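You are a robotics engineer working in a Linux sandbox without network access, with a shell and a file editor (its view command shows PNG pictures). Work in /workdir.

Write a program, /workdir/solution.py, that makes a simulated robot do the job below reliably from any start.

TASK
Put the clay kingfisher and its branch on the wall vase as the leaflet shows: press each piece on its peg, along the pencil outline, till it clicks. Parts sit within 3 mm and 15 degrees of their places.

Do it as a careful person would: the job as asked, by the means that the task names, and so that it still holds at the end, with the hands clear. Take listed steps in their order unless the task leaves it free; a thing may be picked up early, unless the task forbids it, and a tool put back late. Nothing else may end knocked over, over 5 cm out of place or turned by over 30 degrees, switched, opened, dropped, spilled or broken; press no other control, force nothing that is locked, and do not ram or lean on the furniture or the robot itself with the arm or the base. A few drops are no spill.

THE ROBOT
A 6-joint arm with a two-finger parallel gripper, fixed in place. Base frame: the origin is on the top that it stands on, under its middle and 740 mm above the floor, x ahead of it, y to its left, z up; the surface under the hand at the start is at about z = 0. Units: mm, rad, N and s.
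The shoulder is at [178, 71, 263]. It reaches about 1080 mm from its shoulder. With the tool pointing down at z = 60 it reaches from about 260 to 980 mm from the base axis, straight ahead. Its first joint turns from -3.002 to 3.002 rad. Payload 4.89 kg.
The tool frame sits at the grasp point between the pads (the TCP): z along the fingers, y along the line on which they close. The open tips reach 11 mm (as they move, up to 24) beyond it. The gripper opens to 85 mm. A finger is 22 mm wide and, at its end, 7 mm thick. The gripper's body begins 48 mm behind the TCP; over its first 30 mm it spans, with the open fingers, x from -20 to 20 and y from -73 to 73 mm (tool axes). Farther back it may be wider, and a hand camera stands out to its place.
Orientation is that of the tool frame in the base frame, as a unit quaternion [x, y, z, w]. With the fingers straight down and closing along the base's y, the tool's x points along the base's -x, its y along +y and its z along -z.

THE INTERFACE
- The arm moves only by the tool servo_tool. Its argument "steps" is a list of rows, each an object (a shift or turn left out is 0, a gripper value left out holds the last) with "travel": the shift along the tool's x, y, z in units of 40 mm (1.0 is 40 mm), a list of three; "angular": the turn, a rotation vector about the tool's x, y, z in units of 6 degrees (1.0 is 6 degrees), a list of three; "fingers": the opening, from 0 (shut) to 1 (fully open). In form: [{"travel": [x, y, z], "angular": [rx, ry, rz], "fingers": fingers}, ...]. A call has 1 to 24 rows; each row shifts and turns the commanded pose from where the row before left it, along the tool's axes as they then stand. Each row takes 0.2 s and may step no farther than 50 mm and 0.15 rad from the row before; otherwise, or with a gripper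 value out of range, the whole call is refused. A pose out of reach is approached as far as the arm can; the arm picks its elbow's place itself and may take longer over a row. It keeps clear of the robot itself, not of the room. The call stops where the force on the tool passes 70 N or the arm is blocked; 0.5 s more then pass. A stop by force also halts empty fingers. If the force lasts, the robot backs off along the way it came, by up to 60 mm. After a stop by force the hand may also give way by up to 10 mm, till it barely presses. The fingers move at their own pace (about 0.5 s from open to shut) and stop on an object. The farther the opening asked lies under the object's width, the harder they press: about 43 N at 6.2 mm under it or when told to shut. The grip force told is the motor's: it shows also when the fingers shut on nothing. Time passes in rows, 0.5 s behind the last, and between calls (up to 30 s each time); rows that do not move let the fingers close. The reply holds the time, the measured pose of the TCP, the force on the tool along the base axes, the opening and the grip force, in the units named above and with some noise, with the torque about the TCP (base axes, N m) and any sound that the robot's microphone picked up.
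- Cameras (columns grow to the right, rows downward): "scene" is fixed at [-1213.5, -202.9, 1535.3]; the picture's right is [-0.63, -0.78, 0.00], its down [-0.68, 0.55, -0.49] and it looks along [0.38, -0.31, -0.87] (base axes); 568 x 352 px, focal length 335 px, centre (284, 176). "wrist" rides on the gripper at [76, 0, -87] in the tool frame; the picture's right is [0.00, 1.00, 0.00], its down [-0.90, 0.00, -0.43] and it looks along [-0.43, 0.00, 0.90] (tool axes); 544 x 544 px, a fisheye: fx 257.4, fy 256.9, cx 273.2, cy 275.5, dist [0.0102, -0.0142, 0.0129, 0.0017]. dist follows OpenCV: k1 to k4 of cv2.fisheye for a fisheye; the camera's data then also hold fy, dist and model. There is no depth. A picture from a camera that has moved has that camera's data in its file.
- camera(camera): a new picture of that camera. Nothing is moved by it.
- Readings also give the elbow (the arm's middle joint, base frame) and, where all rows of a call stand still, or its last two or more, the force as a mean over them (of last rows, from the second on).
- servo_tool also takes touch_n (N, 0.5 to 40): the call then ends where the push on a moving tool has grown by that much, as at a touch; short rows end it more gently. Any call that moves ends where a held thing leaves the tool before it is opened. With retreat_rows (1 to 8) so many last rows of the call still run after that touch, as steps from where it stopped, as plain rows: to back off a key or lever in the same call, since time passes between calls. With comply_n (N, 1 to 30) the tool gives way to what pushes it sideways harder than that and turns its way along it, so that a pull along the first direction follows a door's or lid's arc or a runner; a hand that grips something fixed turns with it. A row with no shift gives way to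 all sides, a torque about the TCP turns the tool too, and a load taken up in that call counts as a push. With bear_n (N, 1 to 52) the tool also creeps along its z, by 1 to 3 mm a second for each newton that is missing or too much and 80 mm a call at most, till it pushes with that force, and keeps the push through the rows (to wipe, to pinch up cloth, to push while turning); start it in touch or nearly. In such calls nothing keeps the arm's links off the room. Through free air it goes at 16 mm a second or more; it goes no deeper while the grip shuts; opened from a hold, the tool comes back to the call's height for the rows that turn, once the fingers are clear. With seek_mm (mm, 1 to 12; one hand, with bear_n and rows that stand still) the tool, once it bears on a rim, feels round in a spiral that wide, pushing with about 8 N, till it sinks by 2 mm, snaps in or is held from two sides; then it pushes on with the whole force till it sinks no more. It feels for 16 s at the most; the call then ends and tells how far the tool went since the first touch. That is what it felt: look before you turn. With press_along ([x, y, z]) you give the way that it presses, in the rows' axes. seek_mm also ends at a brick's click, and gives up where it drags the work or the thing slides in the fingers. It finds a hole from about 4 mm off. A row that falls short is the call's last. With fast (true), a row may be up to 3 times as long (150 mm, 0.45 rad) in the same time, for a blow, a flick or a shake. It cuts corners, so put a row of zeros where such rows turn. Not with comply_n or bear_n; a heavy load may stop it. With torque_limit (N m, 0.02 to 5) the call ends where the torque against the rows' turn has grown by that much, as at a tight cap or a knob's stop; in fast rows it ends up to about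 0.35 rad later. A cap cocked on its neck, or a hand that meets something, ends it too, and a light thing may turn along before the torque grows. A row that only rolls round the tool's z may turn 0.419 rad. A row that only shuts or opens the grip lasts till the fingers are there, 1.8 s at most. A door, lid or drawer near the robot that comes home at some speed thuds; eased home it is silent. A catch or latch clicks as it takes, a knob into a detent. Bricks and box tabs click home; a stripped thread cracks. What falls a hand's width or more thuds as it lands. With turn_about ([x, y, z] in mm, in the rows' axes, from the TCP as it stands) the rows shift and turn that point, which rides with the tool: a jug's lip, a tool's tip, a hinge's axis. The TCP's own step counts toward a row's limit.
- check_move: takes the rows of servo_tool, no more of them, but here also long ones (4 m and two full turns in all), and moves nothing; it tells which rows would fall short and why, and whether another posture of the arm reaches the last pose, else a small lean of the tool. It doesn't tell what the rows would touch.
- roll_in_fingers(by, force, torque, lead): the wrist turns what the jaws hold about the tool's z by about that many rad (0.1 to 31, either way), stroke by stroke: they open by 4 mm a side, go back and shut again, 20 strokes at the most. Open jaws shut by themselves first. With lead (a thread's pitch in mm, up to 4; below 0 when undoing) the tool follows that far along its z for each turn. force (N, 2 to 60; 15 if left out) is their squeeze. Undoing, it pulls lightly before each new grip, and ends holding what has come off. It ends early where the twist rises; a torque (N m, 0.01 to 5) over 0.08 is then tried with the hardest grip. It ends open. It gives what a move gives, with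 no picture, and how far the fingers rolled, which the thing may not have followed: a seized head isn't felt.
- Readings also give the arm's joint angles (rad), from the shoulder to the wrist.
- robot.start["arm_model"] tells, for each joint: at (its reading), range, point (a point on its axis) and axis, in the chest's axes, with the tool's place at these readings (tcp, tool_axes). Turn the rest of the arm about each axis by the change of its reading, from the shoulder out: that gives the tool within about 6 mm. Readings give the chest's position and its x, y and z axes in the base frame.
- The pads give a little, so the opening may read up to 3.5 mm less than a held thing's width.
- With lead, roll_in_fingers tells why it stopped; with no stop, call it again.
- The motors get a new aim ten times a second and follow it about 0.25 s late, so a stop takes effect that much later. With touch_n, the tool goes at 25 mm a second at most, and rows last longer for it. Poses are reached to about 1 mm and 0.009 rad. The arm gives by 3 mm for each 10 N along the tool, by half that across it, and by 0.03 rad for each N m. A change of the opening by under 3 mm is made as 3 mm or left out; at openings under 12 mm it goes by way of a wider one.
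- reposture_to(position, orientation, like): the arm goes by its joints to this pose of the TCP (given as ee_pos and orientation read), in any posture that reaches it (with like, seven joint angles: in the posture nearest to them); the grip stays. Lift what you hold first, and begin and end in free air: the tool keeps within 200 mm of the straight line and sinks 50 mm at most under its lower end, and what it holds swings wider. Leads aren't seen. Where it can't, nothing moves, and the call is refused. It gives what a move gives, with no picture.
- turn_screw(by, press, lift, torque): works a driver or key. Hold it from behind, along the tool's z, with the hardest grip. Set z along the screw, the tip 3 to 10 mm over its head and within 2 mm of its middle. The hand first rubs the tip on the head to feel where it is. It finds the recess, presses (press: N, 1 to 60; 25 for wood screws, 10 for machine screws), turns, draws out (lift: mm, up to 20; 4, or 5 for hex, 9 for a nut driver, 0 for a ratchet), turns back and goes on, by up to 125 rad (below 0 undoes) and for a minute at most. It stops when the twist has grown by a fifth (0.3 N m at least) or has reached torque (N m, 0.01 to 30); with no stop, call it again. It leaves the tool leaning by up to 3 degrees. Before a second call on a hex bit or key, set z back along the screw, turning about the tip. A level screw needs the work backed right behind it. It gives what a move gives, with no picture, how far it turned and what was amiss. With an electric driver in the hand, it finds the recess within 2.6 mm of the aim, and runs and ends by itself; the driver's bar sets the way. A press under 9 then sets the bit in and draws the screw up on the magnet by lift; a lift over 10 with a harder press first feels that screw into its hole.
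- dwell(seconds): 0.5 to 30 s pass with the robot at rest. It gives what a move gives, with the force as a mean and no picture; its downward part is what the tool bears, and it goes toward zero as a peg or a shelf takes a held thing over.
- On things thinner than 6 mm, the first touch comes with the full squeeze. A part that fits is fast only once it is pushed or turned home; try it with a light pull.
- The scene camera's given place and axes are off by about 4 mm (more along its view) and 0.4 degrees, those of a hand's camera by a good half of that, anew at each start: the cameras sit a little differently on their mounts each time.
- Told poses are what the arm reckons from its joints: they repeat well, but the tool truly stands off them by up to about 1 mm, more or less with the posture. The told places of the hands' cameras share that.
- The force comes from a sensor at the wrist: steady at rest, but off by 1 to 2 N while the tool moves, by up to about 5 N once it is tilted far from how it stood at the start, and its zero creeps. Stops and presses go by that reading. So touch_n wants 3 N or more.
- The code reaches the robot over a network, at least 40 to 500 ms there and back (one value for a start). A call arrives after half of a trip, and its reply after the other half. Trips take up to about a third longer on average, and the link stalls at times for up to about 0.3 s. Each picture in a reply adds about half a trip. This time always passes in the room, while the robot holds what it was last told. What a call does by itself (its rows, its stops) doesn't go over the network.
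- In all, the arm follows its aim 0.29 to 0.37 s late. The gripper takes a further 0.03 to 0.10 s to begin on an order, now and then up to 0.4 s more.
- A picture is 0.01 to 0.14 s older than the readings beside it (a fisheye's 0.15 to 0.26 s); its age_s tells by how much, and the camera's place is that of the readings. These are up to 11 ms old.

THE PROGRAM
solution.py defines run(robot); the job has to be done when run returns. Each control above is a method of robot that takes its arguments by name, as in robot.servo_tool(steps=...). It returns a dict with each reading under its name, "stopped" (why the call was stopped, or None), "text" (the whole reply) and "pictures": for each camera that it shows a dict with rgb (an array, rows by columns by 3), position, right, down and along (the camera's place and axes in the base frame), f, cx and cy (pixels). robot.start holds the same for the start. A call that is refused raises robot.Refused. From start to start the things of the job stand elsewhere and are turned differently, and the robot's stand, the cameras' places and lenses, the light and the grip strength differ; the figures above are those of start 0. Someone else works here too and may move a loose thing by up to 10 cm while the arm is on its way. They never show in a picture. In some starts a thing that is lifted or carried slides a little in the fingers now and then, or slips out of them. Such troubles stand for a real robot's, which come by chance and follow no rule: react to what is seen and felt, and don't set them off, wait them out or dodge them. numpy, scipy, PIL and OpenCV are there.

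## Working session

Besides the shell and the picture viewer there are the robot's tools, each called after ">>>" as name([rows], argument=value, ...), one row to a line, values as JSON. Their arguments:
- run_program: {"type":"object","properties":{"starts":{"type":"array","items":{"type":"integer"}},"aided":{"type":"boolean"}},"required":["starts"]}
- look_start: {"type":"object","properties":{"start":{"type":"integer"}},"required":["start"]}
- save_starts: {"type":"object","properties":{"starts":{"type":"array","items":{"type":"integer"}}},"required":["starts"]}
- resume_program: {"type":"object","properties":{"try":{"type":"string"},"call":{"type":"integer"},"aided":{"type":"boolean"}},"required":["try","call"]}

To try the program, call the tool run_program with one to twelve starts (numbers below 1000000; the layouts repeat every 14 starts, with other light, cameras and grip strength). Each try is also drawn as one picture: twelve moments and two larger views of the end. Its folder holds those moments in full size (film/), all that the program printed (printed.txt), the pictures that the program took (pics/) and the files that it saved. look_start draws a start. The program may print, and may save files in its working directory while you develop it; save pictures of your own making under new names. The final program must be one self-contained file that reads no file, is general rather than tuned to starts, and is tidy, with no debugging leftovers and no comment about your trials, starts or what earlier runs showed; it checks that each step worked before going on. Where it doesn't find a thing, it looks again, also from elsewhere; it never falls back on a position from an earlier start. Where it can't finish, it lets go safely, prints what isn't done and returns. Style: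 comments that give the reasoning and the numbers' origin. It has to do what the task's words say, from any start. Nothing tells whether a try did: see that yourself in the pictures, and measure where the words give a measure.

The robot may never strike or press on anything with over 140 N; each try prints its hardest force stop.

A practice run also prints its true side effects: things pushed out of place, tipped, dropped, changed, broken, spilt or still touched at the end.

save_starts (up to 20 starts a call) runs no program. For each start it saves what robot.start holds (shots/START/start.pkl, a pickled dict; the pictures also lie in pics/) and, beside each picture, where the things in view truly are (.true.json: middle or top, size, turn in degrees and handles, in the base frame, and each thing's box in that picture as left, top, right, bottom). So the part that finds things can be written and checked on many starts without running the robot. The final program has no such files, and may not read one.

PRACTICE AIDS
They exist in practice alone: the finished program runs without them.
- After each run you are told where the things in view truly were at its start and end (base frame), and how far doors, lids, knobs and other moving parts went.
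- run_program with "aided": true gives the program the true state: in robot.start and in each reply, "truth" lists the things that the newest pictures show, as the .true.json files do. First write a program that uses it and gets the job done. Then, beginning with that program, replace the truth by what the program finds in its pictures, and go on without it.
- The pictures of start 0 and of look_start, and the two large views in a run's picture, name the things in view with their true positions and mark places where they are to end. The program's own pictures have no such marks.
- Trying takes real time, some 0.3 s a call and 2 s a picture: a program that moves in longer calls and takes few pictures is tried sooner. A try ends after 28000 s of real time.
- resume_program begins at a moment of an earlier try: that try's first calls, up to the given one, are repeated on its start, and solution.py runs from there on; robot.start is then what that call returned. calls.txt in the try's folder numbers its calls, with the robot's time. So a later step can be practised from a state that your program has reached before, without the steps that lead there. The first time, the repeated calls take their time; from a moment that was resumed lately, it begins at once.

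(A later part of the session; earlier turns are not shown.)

>>> run_program(starts=[5,7,8,9,12,13,2,1], aided=true)

```text
start 5: the program ran to its end; ended at 1522 s after 787 calls; force stops 0; side effects: none; picture: runs/015_start5/film.png
truly, at the start (base frame, mm): terracotta wall vase middle [713.0, -264.0, 26.0], turned -45.0 degrees; clay kingfisher body middle [501.0, 82.0, 20.0], turned -112.0 degrees; clay kingfisher tail middle [393.0, -167.0, 18.0], turned 175.0 degrees; clay kingfisher head middle [432.0, -7.0, 20.0], turned -50.0 degrees; clay kingfisher beak middle [487.0, -61.0, 18.0], turned -77.0 degrees; clay kingfisher wing middle [535.0, -188.0, 18.0], turned -18.0 degrees; clay kingfisher eye middle [360.0, -63.0, 18.0], turned -88.0 degrees; long clay branch middle [944.0, -551.0, 18.0], turned -23.0 degrees; short clay twig middle [584.0, -573.0, 6.0], turned 90.0 degrees; green clay leaf middle [848.0, -588.0, 18.0], turned -17.0 degrees; yellow clay leaf middle [794.0, -460.0, 18.0], turned 11.0 degrees; clay fish middle [606.0, -142.0, 18.0], turned 1.0 degrees; pink clay flower middle [582.0, -464.0, 6.0], turned 28.0 degrees; pink clay flower middle [809.0, -369.0, 18.0], turned 24.0 degrees; pink clay flower middle [863.0, -416.0, 18.0], turned 32.0 degrees; bird ware board middle [507.0, -62.0, 6.0], turned -47.0 degrees
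truly, at the end (base frame, mm): terracotta wall vase middle [713.0, -264.0, 26.0], turned -45.0 degrees; clay kingfisher body middle [680.0, -261.0, 54.0], turned -45.0 degrees; clay kingfisher tail middle [630.0, -299.0, 52.0], turned -44.0 degrees; clay kingfisher head middle [725.0, -223.0, 54.0], turned -45.0 degrees; clay kingfisher beak middle [762.0, -265.0, 52.0], turned -45.0 degrees; clay kingfisher wing middle [677.0, -257.0, 63.0], turned -44.0 degrees; clay kingfisher eye middle [732.0, -228.0, 63.0], turned 63.0 degrees; long clay branch middle [716.0, -310.0, 52.0], turned -45.0 degrees; short clay twig middle [672.0, -325.0, 52.0], turned -45.0 degrees; green clay leaf middle [954.0, -588.0, 18.0], turned -17.0 degrees; yellow clay leaf middle [720.0, -339.0, 52.0], turned -45.0 degrees; clay fish middle [643.0, -346.0, 52.0], turned -45.0 degrees; pink clay flower middle [617.0, -269.0, 52.0], turned 26.0 degrees; pink clay flower middle [763.0, -298.0, 52.0], turned 170.0 degrees; pink clay flower middle [693.0, -364.0, 52.0], turned 27.0 degrees; kingfisher leaflet middle [894.0, -60.0, 133.0], turned -45.0 degrees
NOT SEATED ['green leaf'] t 1521.4 cpu 67 pics 139 seeks ['beak'] ["green leaf: the fingers can't get at it", "green leaf: the fingers can't get at it", "green leaf: the fingers can't get at it", "green leaf: the fingers can't get at it", "green leaf: the fingers can't get at it", "green leaf: the fingers can't get at it", "green leaf: the fingers can't get at it", "green leaf: the fingers can't get at it"]

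start 7: the program ran to its end; ended at 1023 s after 680 calls; force stops 0; side effects: none; picture: runs/015_start7/film.png
truly, at the start (base frame, mm): terracotta wall vase middle [565.0, -389.0, 26.0], turned -45.0 degrees; clay kingfisher body middle [328.0, -48.0, 20.0], turned 98.0 degrees; clay kingfisher tail middle [506.0, -223.0, 18.0], turned -168.0 degrees; clay kingfisher head middle [386.0, -490.0, 8.0], turned -55.0 degrees; clay kingfisher beak middle [344.0, -187.0, 18.0], turned -75.0 degrees; clay kingfisher wing middle [282.0, -439.0, 6.0], turned -153.0 degrees; clay kingfisher eye middle [426.0, -54.0, 18.0], turned -93.0 degrees; long clay branch middle [438.0, -558.0, 6.0], turned 140.0 degrees; short clay twig middle [651.0, -641.0, 18.0], turned -131.0 degrees; green clay leaf middle [641.0, -767.0, 6.0], turned -85.0 degrees; clay fish middle [351.0, -284.0, 18.0], turned -98.0 degrees; pink clay flower middle [819.0, -527.0, 18.0], turned -172.0 degrees; pink clay flower middle [588.0, -629.0, 18.0], turned -61.0 degrees; pink clay flower middle [745.0, -436.0, 18.0], turned -147.0 degrees; bird ware board middle [364.0, -187.0, 6.0], turned -45.0 degrees; kingfisher leaflet middle [753.0, -202.0, 133.0], turned -45.0 degrees
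truly, at the end (base frame, mm): terracotta wall vase middle [565.0, -389.0, 26.0], turned -45.0 degrees; clay kingfisher body middle [532.0, -385.0, 54.0], turned -45.0 degrees; clay kingfisher tail middle [481.0, -424.0, 52.0], turned -45.0 degrees; clay kingfisher head middle [577.0, -348.0, 54.0], turned -45.0 degrees; clay kingfisher beak middle [614.0, -389.0, 52.0], turned -46.0 degrees; clay kingfisher wing middle [529.0, -382.0, 63.0], turned -45.0 degrees; clay kingfisher eye middle [584.0, -353.0, 63.0], turned -118.0 degrees; long clay branch middle [567.0, -435.0, 52.0], turned -44.0 degrees; short clay twig middle [524.0, -449.0, 52.0], turned -45.0 degrees; green clay leaf middle [584.0, -407.0, 52.0], turned -45.0 degrees; yellow clay leaf middle [572.0, -464.0, 52.0], turned -45.0 degrees; clay fish middle [494.0, -470.0, 52.0], turned -45.0 degrees; pink clay flower middle [468.0, -394.0, 52.0], turned -118.0 degrees; pink clay flower middle [544.0, -489.0, 52.0], turned -45.0 degrees; pink clay flower middle [615.0, -423.0, 52.0], turned 171.0 degrees; foliage ware board middle [767.0, -590.0, 6.0], turned -45.0 degrees
NOT SEATED [] t 1022.7 cpu 52 pics 105 seeks None ["body: the arm didn't arrive (stopped in row 6: the held thing left the", "body: its hole didn't find the peg", 'head: it slipped out of the fingers', 'All pieces have clicked home.']

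start 8: the program ran to its end; ended at 1515 s after 901 calls; force stops 0; side effects: none; picture: runs/015_start8/film.png
truly, at the start (base frame, mm): terracotta wall vase middle [603.0, -425.0, 26.0], turned -45.0 degrees; clay kingfisher body middle [347.0, -406.0, 19.0], turned 173.0 degrees; clay kingfisher tail middle [397.0, -323.0, 18.0], turned -156.0 degrees; clay kingfisher head middle [528.0, -282.0, 20.0], turned -131.0 degrees; clay kingfisher beak middle [380.0, -222.0, 18.0], turned -75.0 degrees; clay kingfisher wing middle [487.0, -88.0, 18.0], turned 50.0 degrees; clay kingfisher eye middle [308.0, -499.0, 6.0], turned -121.0 degrees; long clay branch middle [414.0, -587.0, 6.0], turned -83.0 degrees; short clay twig middle [658.0, -645.0, 18.0], turned 13.0 degrees; green clay leaf middle [774.0, -477.0, 18.0], turned 161.0 degrees; yellow clay leaf middle [459.0, -673.0, 6.0], turned -110.0 degrees; clay fish middle [330.0, -141.0, 18.0], turned -19.0 degrees; pink clay flower middle [540.0, -630.0, 6.0], turned 178.0 degrees; pink clay flower middle [617.0, -757.0, 6.0], turned -98.0 degrees; pink clay flower middle [799.0, -735.0, 18.0], turned -24.0 degrees; kingfisher leaflet middle [788.0, -237.0, 133.0], turned -45.0 degrees
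truly, at the end (base frame, mm): terracotta wall vase middle [602.0, -423.0, 26.0], turned -45.0 degrees; clay kingfisher body middle [568.0, -419.0, 54.0], turned -45.0 degrees; clay kingfisher tail middle [518.0, -458.0, 52.0], turned -44.0 degrees; clay kingfisher head middle [613.0, -382.0, 54.0], turned -45.0 degrees; clay kingfisher beak middle [651.0, -423.0, 52.0], turned -45.0 degrees; clay kingfisher wing middle [531.0, -438.0, 63.0], turned -44.0 degrees; clay kingfisher eye middle [620.0, -387.0, 63.0], turned -117.0 degrees; long clay branch middle [604.0, -469.0, 52.0], turned -44.0 degrees; short clay twig middle [561.0, -483.0, 52.0], turned -45.0 degrees; green clay leaf middle [621.0, -441.0, 52.0], turned -45.0 degrees; yellow clay leaf middle [609.0, -498.0, 52.0], turned -44.0 degrees; clay fish middle [531.0, -505.0, 52.0], turned -45.0 degrees; pink clay flower middle [581.0, -523.0, 52.0], turned 170.0 degrees; pink clay flower middle [505.0, -428.0, 52.0], turned -117.0 degrees; pink clay flower middle [653.0, -457.0, 52.0], turned -45.0 degrees; bird ware board middle [400.0, -223.0, 6.0], turned -45.0 degrees
^^^^^^^^^^^^^^^^^^^^^^^^^^^^^^^^^^^^
  File "solution.py", line 1756, in track_vase
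    r=_tv(p,v,*a);_log('  vase',_d(inverse(v)@r[0]),'%.2f'%r[1]);return r
  File "solution.py", line 671, in track_vase
    vase = match_lines(picture, bare, vase, points, reach, np.radians(range(-degrees, degrees + 1)))
  File "solution.py", line 638, in match_lines
    drawing[cells[:, 1], cells[:, 0]] = 1 / len(points)
                                        ~~^~~~~~~~~~~~~
ZeroDivisionError: division by zero

NOT SEATED ['wing'] t 1514.9 cpu 76 pics 140 seeks None ["wing: the body isn't there to take it", "wing: the body isn't there to take it", "wing: the body isn't there to take it", "wing: the body isn't there to take it", "wing: the body isn't there to take it", "wing: the body isn't there to take it"]

start 9: the program ran to its end; ended at 1154 s after 716 calls; force stops 0; side effects: none; picture: runs/015_start9/film.png
truly, at the start (base frame, mm): terracotta wall vase middle [601.0, -283.0, 26.0], turned -45.0 degrees; clay kingfisher body middle [373.0, 42.0, 20.0], turned -102.0 degrees; clay kingfisher tail middle [475.0, -103.0, 18.0], turned -173.0 degrees; clay kingfisher head middle [403.0, -192.0, 20.0], turned 177.0 degrees; clay kingfisher beak middle [380.0, -81.0, 18.0], turned -75.0 degrees; clay kingfisher wing middle [579.0, -91.0, 18.0], turned -30.0 degrees; clay kingfisher eye middle [383.0, -247.0, 18.0], turned -125.0 degrees; long clay branch middle [694.0, -652.0, 15.0], turned -170.0 degrees; short clay twig middle [660.0, -559.0, 18.0], turned 60.0 degrees; green clay leaf middle [774.0, -419.0, 18.0], turned -57.0 degrees; yellow clay leaf middle [864.0, -548.0, 18.0], turned -149.0 degrees; clay fish middle [233.0, -267.0, 6.0], turned 82.0 degrees; pink clay flower middle [690.0, -388.0, 6.0], turned 165.0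 degrees; pink clay flower middle [860.0, -471.0, 18.0], turned 14.0 degrees; pink clay flower middle [758.0, -580.0, 18.0], turned 2.0 degrees
truly, at the end (base frame, mm): terracotta wall vase middle [600.0, -282.0, 26.0], turned -45.0 degrees; clay kingfisher body middle [567.0, -278.0, 54.0], turned -44.0 degrees; clay kingfisher tail middle [517.0, -317.0, 52.0], turned -44.0 degrees; clay kingfisher head middle [612.0, -241.0, 54.0], turned -45.0 degrees; clay kingfisher beak middle [650.0, -282.0, 52.0], turned -45.0 degrees; clay kingfisher wing middle [564.0, -275.0, 63.0], turned -44.0 degrees; clay kingfisher eye middle [619.0, -246.0, 63.0], turned 39.0 degrees; long clay branch middle [603.0, -328.0, 52.0], turned -45.0 degrees; short clay twig middle [559.0, -342.0, 52.0], turned -45.0 degrees; green clay leaf middle [620.0, -300.0, 52.0], turned -45.0 degrees; yellow clay leaf middle [608.0, -357.0, 52.0], turned -45.0 degrees; clay fish middle [530.0, -363.0, 52.0], turned -45.0 degrees; pink clay flower middle [580.0, -382.0, 52.0], turned -43.0 degrees; pink clay flower middle [504.0, -287.0, 52.0], turned -46.0 degrees; pink clay flower middle [651.0, -316.0, 52.0], turned 170.0 degrees; kingfisher leaflet middle [788.0, -96.0, 133.0], turned -45.0 degrees
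NOT SEATED [] t 1154.2 cpu 67 pics 114 seeks ['upper flower'] ['body: it slipped out of the fingers', 'body: the fingers met something', 'All pieces have clicked home.']

start 12: the program ran to its end; ended at 2341 s after 1265 calls; force stops 0; side effects: none; picture: runs/015_start12/film.png
truly, at the start (base frame, mm): terracotta wall vase middle [498.0, -452.0, 26.0], turned -45.0 degrees; clay kingfisher body middle [182.0, -410.0, 8.0], turned -132.0 degrees; clay kingfisher tail middle [211.0, -200.0, 18.0], turned -4.0 degrees; clay kingfisher head middle [407.0, -324.0, 20.0], turned -94.0 degrees; clay kingfisher beak middle [274.0, -258.0, 18.0], turned -75.0 degrees; clay kingfisher wing middle [286.0, -383.0, 18.0], turned -114.0 degrees; clay kingfisher eye middle [332.0, -128.0, 18.0], turned -126.0 degrees; long clay branch middle [793.0, -635.0, 18.0], turned 82.0 degrees; short clay twig middle [437.0, -731.0, 6.0], turned -26.0 degrees; green clay leaf middle [564.0, -748.0, 18.0], turned 80.0 degrees; yellow clay leaf middle [532.0, -872.0, 6.0], turned 35.0 degrees; clay fish middle [319.0, -633.0, 6.0], turned 150.0 degrees; pink clay flower middle [692.0, -487.0, 18.0], turned -166.0 degrees; bird ware board middle [293.0, -258.0, 6.0], turned -45.0 degrees; kingfisher leaflet middle [675.0, -258.0, 133.0], turned -44.0 degrees
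truly, at the end (base frame, mm): terracotta wall vase middle [498.0, -452.0, 26.0], turned -45.0 degrees; clay kingfisher body middle [465.0, -448.0, 54.0], turned -45.0 degrees; clay kingfisher tail middle [415.0, -487.0, 52.0], turned -45.0 degrees; clay kingfisher head middle [510.0, -411.0, 54.0], turned -45.0 degrees; clay kingfisher beak middle [547.0, -452.0, 52.0], turned -46.0 degrees; clay kingfisher wing middle [462.0, -445.0, 63.0], turned -44.0 degrees; clay kingfisher eye middle [517.0, -416.0, 63.0], turned -144.0 degrees; long clay branch middle [501.0, -498.0, 52.0], turned -45.0 degrees; short clay twig middle [457.0, -512.0, 52.0], turned -45.0 degrees; green clay leaf middle [518.0, -470.0, 52.0], turned -46.0 degrees; yellow clay leaf middle [623.0, -892.0, 6.0], turned 14.0 degrees; clay fish middle [428.0, -533.0, 52.0], turned -46.0 degrees; pink clay flower middle [478.0, -552.0, 52.0], turned -45.0 degrees; pink clay flower middle [867.0, -459.0, 6.0], turned -157.0 degrees; pink clay flower middle [402.0, -457.0, 52.0], turned -117.0 degrees; bird ware board middle [293.0, -258.0, 6.0], turned -45.0 degrees
NOT SEATED ['yellow leaf', 'upper flower'] t 2340.8 cpu 141 pics 236 seeks None ['branch: it slipped out of the fingers', 'branch: it has slid in the fingers', "upper flower: the fingers can't get at it", "upper flower: the fingers can't get at it", "upper flower: the fingers can't get at it", "upper flower: the fingers can't get at it", "upper flower: the fingers can't get at it", "upper flower: the fingers can't get at it"]

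start 13: the program ran to its end; ended at 1003 s after 643 calls; force stops 0; side effects: none; picture: runs/015_start13/film.png
truly, at the start (base frame, mm): terracotta wall vase middle [639.0, -187.0, 26.0], turned -47.0 degrees; clay kingfisher body middle [570.0, 139.0, 16.0], turned -163.0 degrees; clay kingfisher tail middle [415.0, -240.0, 6.0], turned 145.0 degrees; clay kingfisher head middle [561.0, -33.0, 20.0], turned -146.0 degrees; clay kingfisher beak middle [415.0, 25.0, 18.0], turned -75.0 degrees; clay kingfisher wing middle [267.0, -29.0, 18.0], turned 150.0 degrees; clay kingfisher eye middle [407.0, 91.0, 18.0], turned -41.0 degrees; long clay branch middle [774.0, -397.0, 18.0], turned 72.0 degrees; green clay leaf middle [783.0, -510.0, 18.0], turned 46.0 degrees; yellow clay leaf middle [886.0, -422.0, 18.0], turned 51.0 degrees; clay fish middle [442.0, 122.0, 18.0], turned -52.0 degrees; pink clay flower middle [836.0, -262.0, 18.0], turned 28.0 degrees; pink clay flower middle [748.0, -309.0, 18.0], turned -53.0 degrees; pink clay flower middle [791.0, -238.0, 18.0], turned 141.0 degrees; bird ware board middle [435.0, 25.0, 6.0], turned -45.0 degrees; kingfisher leaflet middle [824.0, 10.0, 133.0], turned -45.0 degrees
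truly, at the end (base frame, mm): terracotta wall vase middle [639.0, -186.0, 26.0], turned -47.0 degrees; clay kingfisher body middle [606.0, -182.0, 54.0], turned -46.0 degrees; clay kingfisher tail middle [554.0, -219.0, 52.0], turned -47.0 degrees; clay kingfisher head middle [652.0, -146.0, 54.0], turned -47.0 degrees; clay kingfisher beak middle [688.0, -188.0, 52.0], turned -46.0 degrees; clay kingfisher wing middle [603.0, -178.0, 63.0], turned -46.0 degrees; clay kingfisher eye middle [659.0, -151.0, 63.0], turned 74.0 degrees; long clay branch middle [640.0, -233.0, 52.0], turned -47.0 degrees; short clay twig middle [596.0, -246.0, 52.0], turned -47.0 degrees; green clay leaf middle [658.0, -205.0, 52.0], turned -47.0 degrees; yellow clay leaf middle [644.0, -261.0, 52.0], turned -46.0 degrees; clay fish middle [566.0, -266.0, 52.0], turned -46.0 degrees; pink clay flower middle [543.0, -188.0, 52.0], turned 24.0 degrees; pink clay flower middle [615.0, -286.0, 52.0], turned -119.0 degrees; pink clay flower middle [688.0, -222.0, 52.0], turned 169.0 degrees; foliage ware board middle [838.0, -378.0, 6.0], turned -45.0 degrees
NOT SEATED [] t 1003.0 cpu 50 pics 95 seeks None ['body: it has slid in the fingers', 'All pieces have clicked home.']

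start 2: the program ran to its end; ended at 1101 s after 661 calls; force stops 0; side effects: none; picture: runs/015_start2/film.png
truly, at the start (base frame, mm): terracotta wall vase middle [572.0, 126.0, 26.0], turned 1.0 degrees; clay kingfisher body middle [343.0, -27.0, 20.0], turned -136.0 degrees; clay kingfisher tail middle [230.0, -5.0, 18.0], turned 14.0 degrees; clay kingfisher head middle [502.0, -54.0, 8.0], turned 4.0 degrees; clay kingfisher beak middle [276.0, 111.0, 18.0], turned -30.0 degrees; clay kingfisher wing middle [311.0, 186.0, 18.0], turned -32.0 degrees; clay kingfisher eye middle [439.0, 233.0, 6.0], turned -165.0 degrees; long clay branch middle [770.0, -97.0, 6.0], turned 0.0 degrees; short clay twig middle [740.0, 24.0, 18.0], turned 165.0 degrees; yellow clay leaf middle [572.0, -91.0, 6.0], turned 139.0 degrees; clay fish middle [263.0, 282.0, 18.0], turned -67.0 degrees; pink clay flower middle [712.0, 155.0, 11.0], turned -3.0 degrees; pink clay flower middle [716.0, 76.0, 12.0], turned -125.0 degrees
truly, at the end (base frame, mm): terracotta wall vase middle [571.0, 128.0, 26.0], turned 1.0 degrees; clay kingfisher body middle [545.0, 106.0, 54.0], turned 1.0 degrees; clay kingfisher tail middle [538.0, 43.0, 52.0], turned 1.0 degrees; clay kingfisher head middle [549.0, 164.0, 54.0], turned 2.0 degrees; clay kingfisher beak middle [605.0, 163.0, 52.0], turned 1.0 degrees; clay kingfisher wing middle [541.0, 107.0, 63.0], turned 2.0 degrees; clay kingfisher eye middle [558.0, 166.0, 63.0], turned 1.0 degrees; long clay branch middle [606.0, 97.0, 52.0], turned 1.0 degrees; short clay twig middle [586.0, 56.0, 52.0], turned 1.0 degrees; green clay leaf middle [597.0, 129.0, 52.0], turned 1.0 degrees; yellow clay leaf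 middle [630.0, 81.0, 52.0], turned 1.0 degrees; clay fish middle [581.0, 20.0, 52.0], turned 1.0 degrees; pink clay flower middle [507.0, 54.0, 52.0], turned -72.0 degrees; pink clay flower middle [629.0, 43.0, 52.0], turned 1.0 degrees; pink clay flower middle [630.0, 140.0, 52.0], turned -142.0 degrees; foliage ware board middle [860.0, 125.0, 6.0], turned 0.0 degrees
NOT SEATED [] t 1100.9 cpu 67 pics 99 seeks ['yellow leaf'] ['All pieces have clicked home.']

start 1: the program ran to its end; ended at 1642 s after 919 calls; force stops 0; side effects: none; picture: runs/015_start1/film.png
truly, at the start (base frame, mm): terracotta wall vase middle [696.0, -244.0, 26.0], turned -42.0 degrees; clay kingfisher body middle [365.0, -177.0, 15.0], turned 115.0 degrees; clay kingfisher tail middle [506.0, -140.0, 18.0], turned -1.0 degrees; clay kingfisher head middle [494.0, 90.0, 20.0], turned 21.0 degrees; clay kingfisher beak middle [486.0, -46.0, 18.0], turned -75.0 degrees; clay kingfisher wing middle [632.0, 62.0, 16.0], turned -8.0 degrees; clay kingfisher eye middle [403.0, 17.0, 18.0], turned 140.0 degrees; long clay branch middle [817.0, -519.0, 18.0], turned -33.0 degrees; green clay leaf middle [847.0, -595.0, 18.0], turned 56.0 degrees; yellow clay leaf middle [705.0, -574.0, 6.0], turned 148.0 degrees; clay fish middle [591.0, -7.0, 18.0], turned 91.0 degrees; pink clay flower middle [516.0, -412.0, 6.0], turned -80.0 degrees; pink clay flower middle [738.0, -485.0, 18.0], turned 179.0 degrees; pink clay flower middle [881.0, -476.0, 18.0], turned -85.0 degrees; bird ware board middle [506.0, -46.0, 6.0], turned -45.0 degrees
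truly, at the end (base frame, mm): terracotta wall vase middle [696.0, -244.0, 26.0], turned -42.0 degrees; clay kingfisher body middle [663.0, -242.0, 54.0], turned -42.0 degrees; clay kingfisher tail middle [575.0, -211.0, 6.0], turned 148.0 degrees; clay kingfisher head middle [706.0, -202.0, 54.0], turned -42.0 degrees; clay kingfisher beak middle [745.0, -241.0, 52.0], turned -42.0 degrees; clay kingfisher wing middle [660.0, -238.0, 63.0], turned -41.0 degrees; clay kingfisher eye middle [713.0, -207.0, 63.0], turned -107.0 degrees; long clay branch middle [701.0, -290.0, 52.0], turned -42.0 degrees; short clay twig middle [658.0, -306.0, 52.0], turned -42.0 degrees; green clay leaf middle [716.0, -261.0, 52.0], turned -42.0 degrees; yellow clay leaf middle [707.0, -318.0, 52.0], turned -42.0 degrees; clay fish middle [630.0, -329.0, 52.0], turned -42.0 degrees; pink clay flower middle [600.0, -254.0, 52.0], turned -42.0 degrees; pink clay flower middle [680.0, -344.0, 52.0], turned 174.0 degrees; pink clay flower middle [748.0, -275.0, 52.0], turned 173.0 degrees; foliage ware board middle [893.0, -443.0, 6.0], turned -46.0 degrees
NOT SEATED ['tail'] t 1641.6 cpu 93 pics 161 seeks None ["body: its hole didn't find the peg", 'head: it has slid in the fingers', "tail: the arm didn't arrive (stopped in row 7: the held thing left the", "tail: the fingers can't get at it", "tail: the fingers can't get at it", "tail: the fingers can't get at it", "tail: the fingers can't get at it", "tail: the fingers can't get at it"]
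```

```bash
cd /workdir && wc -l src/*.py && ls runs | tail -20
```

```text
  219 src/10_kit.py
  259 src/20_arm.py
  236 src/30_camera.py
   76 src/40_edges.py
  135 src/50_pieces.py
  141 src/60_bench.py
  199 src/70_look.py
  118 src/80_grips.py
  320 src/90_job.py
 1703 total
011_start26
011_start27
011_start3
011_start7
011_start8
011_start9
014_start0
014_start1
014_start11
014_start2
014_start3
014_start4
015_start1
015_start12
015_start13
015_start2
015_start5
015_start7
015_start8
015_start9
```

```bash
cd /workdir && cat src/90_job.py
```

```text
# ---------------------------------------------------------------- the job

class Job:
    """Handles the pieces, one after the other."""

    def __init__(self, robot):
        self.arm, self.bench = Arm(robot), Bench(make_pieces())
        self.eyes = Eyes(self.arm, self.bench)
        self.mishaps = (Trouble, robot.Refused)
        self.held = self.width = None  # the held piece's pose in the tool frame, and its width

    # ---- taking and laying down

    def holding(self):
        """No piece is thinner than 8 mm where it is held, and the pads give by 3.5 mm at most."""
        return self.held is not None and self.arm.gap > 4

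    def check_hold(self):
        if not self.holding():
            raise Trouble("it slipped out of the fingers")

    def take(self, piece, grip):
        """Close the jaws on the piece; tells whether the arm could get to it with this grip."""
        arm, T = self.arm, piece.pose @ grip.tool
        opening = grip.opening(arm.relief, piece.pose)
        if opening is None or not arm.can_go(backed(T, 25), T):
            return False
        piece.tried.append(grip)
        arm.set_gap(opening)
        arm.travel(backed(T, 25))
        arm.settle(backed(T, 13))
        if not arm.move(T, step=4, touch_n=8) and norm(arm.pose[:3, 3] - T[:3, 3]) > 2:
            raise Trouble("the fingers met something")
        arm.settle(T, within=0.9)
        arm.set_gap(0)
        self.held, self.width = inverse(arm.pose) @ T @ inverse(grip.closed), grip.width
        self.held[1, 3] = inverse(grip.closed)[1, 3]  # the jaws centre it
        arm.load = apply(self.held, piece.points)
        if abs(arm.gap - grip.width + 1) > 4:
            self.let_go(piece, opening)
            raise Trouble("the jaws didn't close on it as they should")
        piece.pose = None
        return True

    def look_in_hand(self, piece, picture):
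        """Measure how the piece sits in the fingers; tells whether it has stayed within 3 mm."""
        self.check_hold()
        arm, before, fits = self.arm, self.held, []
        for slide in (0, 5, -5, 10, -10):
            T, share = fit_edges([picture], piece.points, arm.pose @ shifted(before, [slide, 0, 0]),
                                 (5, 3, 2, 1.5, 1.2), (0.3, 0.3, 4, 2, 2, 1))
            held = inverse(arm.pose) @ T
            fits.append((share - 0.01 * norm((held - before)[:3, 3]), held))
        share, held = max(fits, key=lambda fit: fit[0])
        if share < 0.25:  # most pieces get 0.8, brown ones over terracotta half of that
            return False
        self.held, arm.load = held, apply(held, piece.points)
        return norm((held - before)[:3, 3]) < 3 and norm(turn_of(inverse(before) @ held)) < 0.15

    def let_go(self, piece, opening):
        arm = self.arm
        piece.pose = arm.pose @ self.held
        self.held, arm.load = None, np.zeros((0, 3))
        arm.set_gap(opening)
        arm.move(backed(arm.pose, 28), step=7)

    def free_places(self, piece):
        """Points of bare, level ground in easy reach, the nearest to the vase's foot first."""
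        bench, relief = self.bench, self.arm.relief
        places = level_grid(bench.vase, 360, 300, 30).reshape(-1, 3) * [1, 1, 0]
        patch = level_grid(np.eye(4), piece.radius + 40, piece.radius + 40, 5).reshape(-1, 3)
        foot = apply(bench.vase, [0, -200, 0])
        offered = []
        for place in sorted(places, key=lambda p: norm(p - foot) + 1.5 * abs(norm(p) - 600)):
            heights = relief.under(place + patch)
            if (np.ptp(heights) == 0 and heights[0] <= BOARD_HEIGHT and bench.inset(place) > 120
                    and all(norm(place - other) > 70 for other in offered)):
                offered.append(place)
                yield place + heights[0] * UP

    def lay_down(self, piece):
        """Put the held piece on bare ground, face up if the hand can turn that far."""
        arm = self.arm
        places, taken = list(islice(self.free_places(piece), 6)), []
        hand, middle = Hand(self.width + 8), apply(self.held, piece.middle)

        def awkwardness(T):
            """The hand pitches best with its jaws square to the arm, and the next grip must be easy."""
            yaw = np.arctan2(T[1, 1], T[0, 1]) - np.arctan2(self.held[1, 1], self.held[1, 0])
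            strain, _, _ = self.seating_options(piece, pose(T[:3, 3] * [1, 1, 0], yaw * UP))[0]
            return abs(T[:3, 1] @ unit(T[:3, 3])) + 0.1 * abs(posture_of(T)[5]) + 2 * max(0, strain - 2.2)

        for (_, pitch, height), place in product(sorted(releases(piece, self.held, self.width)), places):
            poses = [pointing_down(height * UP, yaw, pitch) for yaw in around(18)]
            poses = [shifted(T, place - apply(T, middle) * [1, 1, 0]) for T in poses]
            for T in sorted(filter(in_reach, poses), key=awkwardness):
                above = shifted(T, 16 * UP)
                if (tuple(place) not in taken and in_reach(backed(T, 28))
                        and hand.room(arm.relief, T) > -0.5 and arm.can_go(above, T, backed(T, 28))):
                    arm.travel(above)
                    arm.move(shifted(T, -0.5 * UP), step=4, touch_n=5)
                    self.check_hold()
                    if arm.pose[2, 3] < T[2, 3] + 8:
                        return self.let_go(piece, self.width + 10)
                    taken.append(tuple(place))  # something has been put there meanwhile
        raise Trouble("there is no place to lay it down")

    def move_to_better_place(self, piece):
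        """Lay a piece that leans, lies face down or is hard to reach where the next grip is easy."""
        arm, plans = self.arm, []
        for cost, grip in moving_grips(piece, arm.relief):
            release = min(releases(piece, inverse(grip.closed), grip.width), default=[np.inf])
            repeats = sum(norm(turn_of(inverse(grip.tool) @ other.tool)) < 0.2 for other in piece.tried)
            plans.append((cost + release[0] + 1.5 * repeats, grip))
        for _, grip in sorted(plans, key=lambda plan: plan[0])[:30]:
            if self.take(piece, grip):
                arm.move(raised(arm.pose, 20), step=10)
                self.look_in_hand(piece, self.eyes.picture())
                return self.lay_down(piece)
        self.drag_clear(piece)

    def drag_clear(self, piece):
        """Slide a piece that the jaws can't get round toward open ground, under the shut fingertips."""
        arm, hand, skin = self.arm, Hand(0), apply(piece.pose, piece.skin)
        beyond = [(35 * way, np.vstack([skin[::9] + by * way for by in (5, 15, 35, 60)]))
                  for way in heading(around(16))]
        shift, _ = min(beyond, key=lambda pair: np.clip(
            arm.relief.under(pair[1], 9) - skin[:, 2].min(), 0, THICK).sum()
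            + 1e4 * (self.bench.inset(piece.centre + pair[0]) < 60))
        top = np.r_[piece.centre[:2], skin[norm((skin - piece.centre)[:, :2]) < 14, 2].max(initial=0)]
        top[2] = max(top[2], piece.centre[2] + THICK / 2)
        for pitch, yaw in product(PITCHES[:7], around(12)):
            T = backed(pointing_down(top + PAD * abs(np.sin(pitch)) * UP, yaw, pitch), tip_reach(0))
            above, end = shifted(T, 14 * UP), shifted(T, shift)
            if all(in_reach(at) and hand.room(arm.relief, at) > -1 for at in (T, end)) and arm.can_go(above, T, end):
                arm.set_gap(0)
                arm.travel(above)
                arm.move(shifted(T, -10 * UP), step=3, touch_n=3)
                arm.move(shifted(arm.pose, shift), step=2, bear_n=4, press_along=(-T[2, :3]).tolist())
                arm.move(raised(arm.pose, 30), step=10)
                piece.pose = shifted(piece.pose, shift)
                return
        raise Trouble("the fingers can't get at it")

    # ---- seating

    def seating_options(self, piece, lying):
        """Ways to take a piece that lies so: the wrist's greatest roll, the piece's pose, the grip."""
        seat = self.bench.vase @ piece.seat
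        poses = [lying @ pose(turn=spin * UP) for spin in around(piece.symmetry)]
        return sorted(((max(abs(posture_of(at @ grip.tool)[5]) for at in (T, seat)), T, grip)
                       for T, grip in product(poses, seating_grips(piece))), key=lambda option: option[0])

    def take_for_seat(self, piece):
        """Grip the piece as it is to go on the vase; tells whether that can be done as it lies."""
        if tilt_of(piece.pose) < 0.01:
            for strain, T, grip in self.seating_options(piece, piece.pose):
                piece.pose = T
                if strain < ROLL_LIMIT - 0.12 and self.take(piece, grip):
                    return True
        return False

    def over_seat(self, piece, height, aside=0.0):
        """The tool pose that holds the piece so high over its seat and so far off its neighbour."""
        return self.bench.vase @ shifted(piece.seat, aside * piece.aside + height * UP) @ inverse(self.held)

    def line_up(self, piece):
        """Stop 40 mm short of the seat, where one picture shows both the piece and its outline."""
        arm, bench = self.arm, self.bench
        for lost in (False, True):
            if lost:
                self.eyes.find_vase()
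            arm.travel(self.over_seat(piece, 17 if piece.carrier else 29) @ pose([-40, 0, 0]), margin=8)
            picture = self.eyes.picture()
            if not self.look_in_hand(piece, picture):
                raise Trouble("it has slid in the fingers")
            vase, agreeing = track_vase(picture, bench.vase, bench.pieces, 10, 3, apply(arm.pose, arm.load))
            if agreeing > 0.4:  # 0.85 if right and under 0.25 if wrong
                return bench.place_vase(vase)
        raise Trouble("its outline doesn't show")

    def set_on_peg(self, piece):
        """Lower the piece over its peg and press with 20 N, as much as the grip bears."""
        arm, snaps = self.arm, self.arm.snaps

        def on_peg():
            self.check_hold()
            return arm.snaps > snaps or arm.pose[2, 3] < self.over_seat(piece, PEG - 2)[2, 3]

        arm.move(self.over_seat(piece, 29), self.over_seat(piece, 15, 0.8), step=14)
        arm.settle(self.over_seat(piece, 14, 0.8), within=1.2)
        self.check_hold()
        if not arm.move(self.over_seat(piece, 7.5, 0.8), step=3, touch_n=6):
            raise Trouble("something is in its way")
        arm.settle(self.over_seat(piece, 7, 0.3), within=0.5)
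        self.check_hold()
        arm.move(self.over_seat(piece, 0, 0.3), step=1.5, touch_n=4)
        if not on_peg():
            arm.push(20, seek_mm=4)
        elif arm.snaps == snaps:
            arm.push(20)
        if arm.snaps == snaps:
            sunk, held = on_peg(), self.held
            if not self.look_in_hand(piece, self.eyes.picture()) or not sunk:
                raise Trouble("its hole didn't find the peg")
            self.held = held  # measured in free air, which is more exact
        self.let_go(piece, self.width + 4)

    def press_home(self, piece):
        """Press on top with the shut fingertips, beside the piece's own peg if it has one."""
        arm, snaps, point = self.arm, self.arm.snaps, THICK * UP
        for other in self.bench.pieces:
            if other.carrier == piece.name:
                peg = other.seat[:3, 3] - piece.seat[:3, 3]
                point = peg + (THICK * UP if other.seated else 12.5 * unit(point - peg))
        T = min((piece.pose @ grip.tool for grip in seating_grips(piece)),
                key=lambda T: abs(posture_of(T)[5] - 0.8 * posture_of(arm.pose)[5]))
        T = pointing_down(apply(piece.pose, point) + tip_reach(0) * UP, yaw_of(T))
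        arm.set_gap(0)
        arm.travel(backed(T, 8), margin=6)
        arm.move(backed(T, -3), step=2, touch_n=4)
        for newtons in (36, 52, 52):  # push fits take up to 45 N
            if arm.snaps == snaps:
                arm.push(newtons)
        arm.move(backed(T, 25), step=8)

    def mount(self, piece):
        """One try to get the piece onto its peg, or at least into a pose from which it can be."""
        arm, bench = self.arm, self.bench
        if any(other.name == piece.carrier and not other.seated for other in bench.pieces):
            raise Trouble(f"the {piece.carrier} isn't there to take it")
        self.eyes.locate(piece)
        at_seat = norm((piece.pose - bench.vase @ piece.seat)[:3, 3]) < 3
        arm.relief = bench.relief(without=piece)
        if not self.take_for_seat(piece):
            return self.move_to_better_place(piece)
        if at_seat and not arm.move(raised(arm.pose, 6), step=1, touch_n=4) and self.holding():
            self.let_go(piece, self.width + 4)  # it withstands a light pull, so it is home already
        else:
            arm.move(raised(arm.pose, 20), step=10)
            self.line_up(piece)
            snaps = arm.snaps
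            self.set_on_peg(piece)
            if arm.snaps <= snaps:
                self.press_home(piece)
            if arm.snaps <= snaps:
                raise Trouble("it didn't click")
        piece.seated = True
        bench.place_vase(bench.vase)

    def recover(self, piece):
        """After a mishap, get the hand into free air and empty."""
        arm = self.arm
        arm.servo([{}] * 4)  # jaws that have lost their piece shut meanwhile
        if self.held is not None and not self.holding():
            piece.last_known, piece.pose = apply(arm.pose @ self.held, piece.middle), None
            self.held, arm.load = None, np.zeros((0, 3))
        arm.move(raised(arm.pose, 25), step=8)
        if self.holding():
            self.lay_down(piece)

    def keep_trying(self, piece):
        """Turning a piece over takes up to three of the tries."""
        step = self.mount
        for tries in range(1, 20):
            if piece.seated or (tries > 12 and step == self.mount):
                return
            try:
                step(piece)
                step = self.mount
            except self.mishaps as mishap:
                print(f"{piece.name}: {mishap}")
                step = self.recover
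        raise Trouble(f"the {piece.name} can't be put down")

    def inspect(self):
        """Check by sight that all is still in place, and by the count of snaps that it is fast."""
        arm, bench, pictures = self.arm, self.bench, []
        arm.relief = bench.relief()
        for _ in range(2):
            picture = self.eyes.look_at(apply(bench.vase, [0, -30, FACE]), 190, pictures)
            pictures += [picture] if picture else []
        for piece in bench.pieces:
            if piece.seated and all(presence(p, piece, piece.pose) < 0.1 for p in pictures) and pictures:
                piece.seated = False
        seated = [piece for piece in bench.pieces if piece.seated]
        for piece in seated:
            if arm.snaps < len(seated):
                self.press_home(piece)

    def do(self):
        bench = self.bench
        self.eyes.get_bearings()
        for _ in range(3):
            for piece in bench.pieces:
                self.keep_trying(piece)
            self.inspect()
            if all(piece.seated for piece in bench.pieces):
                break

    def withdraw(self):
        """Set down whatever is still held, and raise the open hand clear of the work."""
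        arm = self.arm
        if self.holding():
            arm.move(shifted(arm.pose, -arm.pose[2, 3] * UP), step=5, touch_n=5)
            arm.set_gap(self.width + 8)
        arm.move(raised(arm.pose, max(0, 200 - arm.pose[2, 3])))
        arm.set_gap(OPEN)


def run(robot):
    job = Job(robot)
    try:
        job.do()
    except job.mishaps as mishap:
        print(f"Giving up: {mishap}")
    finally:
        job.withdraw()
    missing = [piece.name for piece in job.bench.pieces if not piece.seated]
    print("Not on the vase: " + ", ".join(missing) if missing else "All pieces have clicked home.")
```

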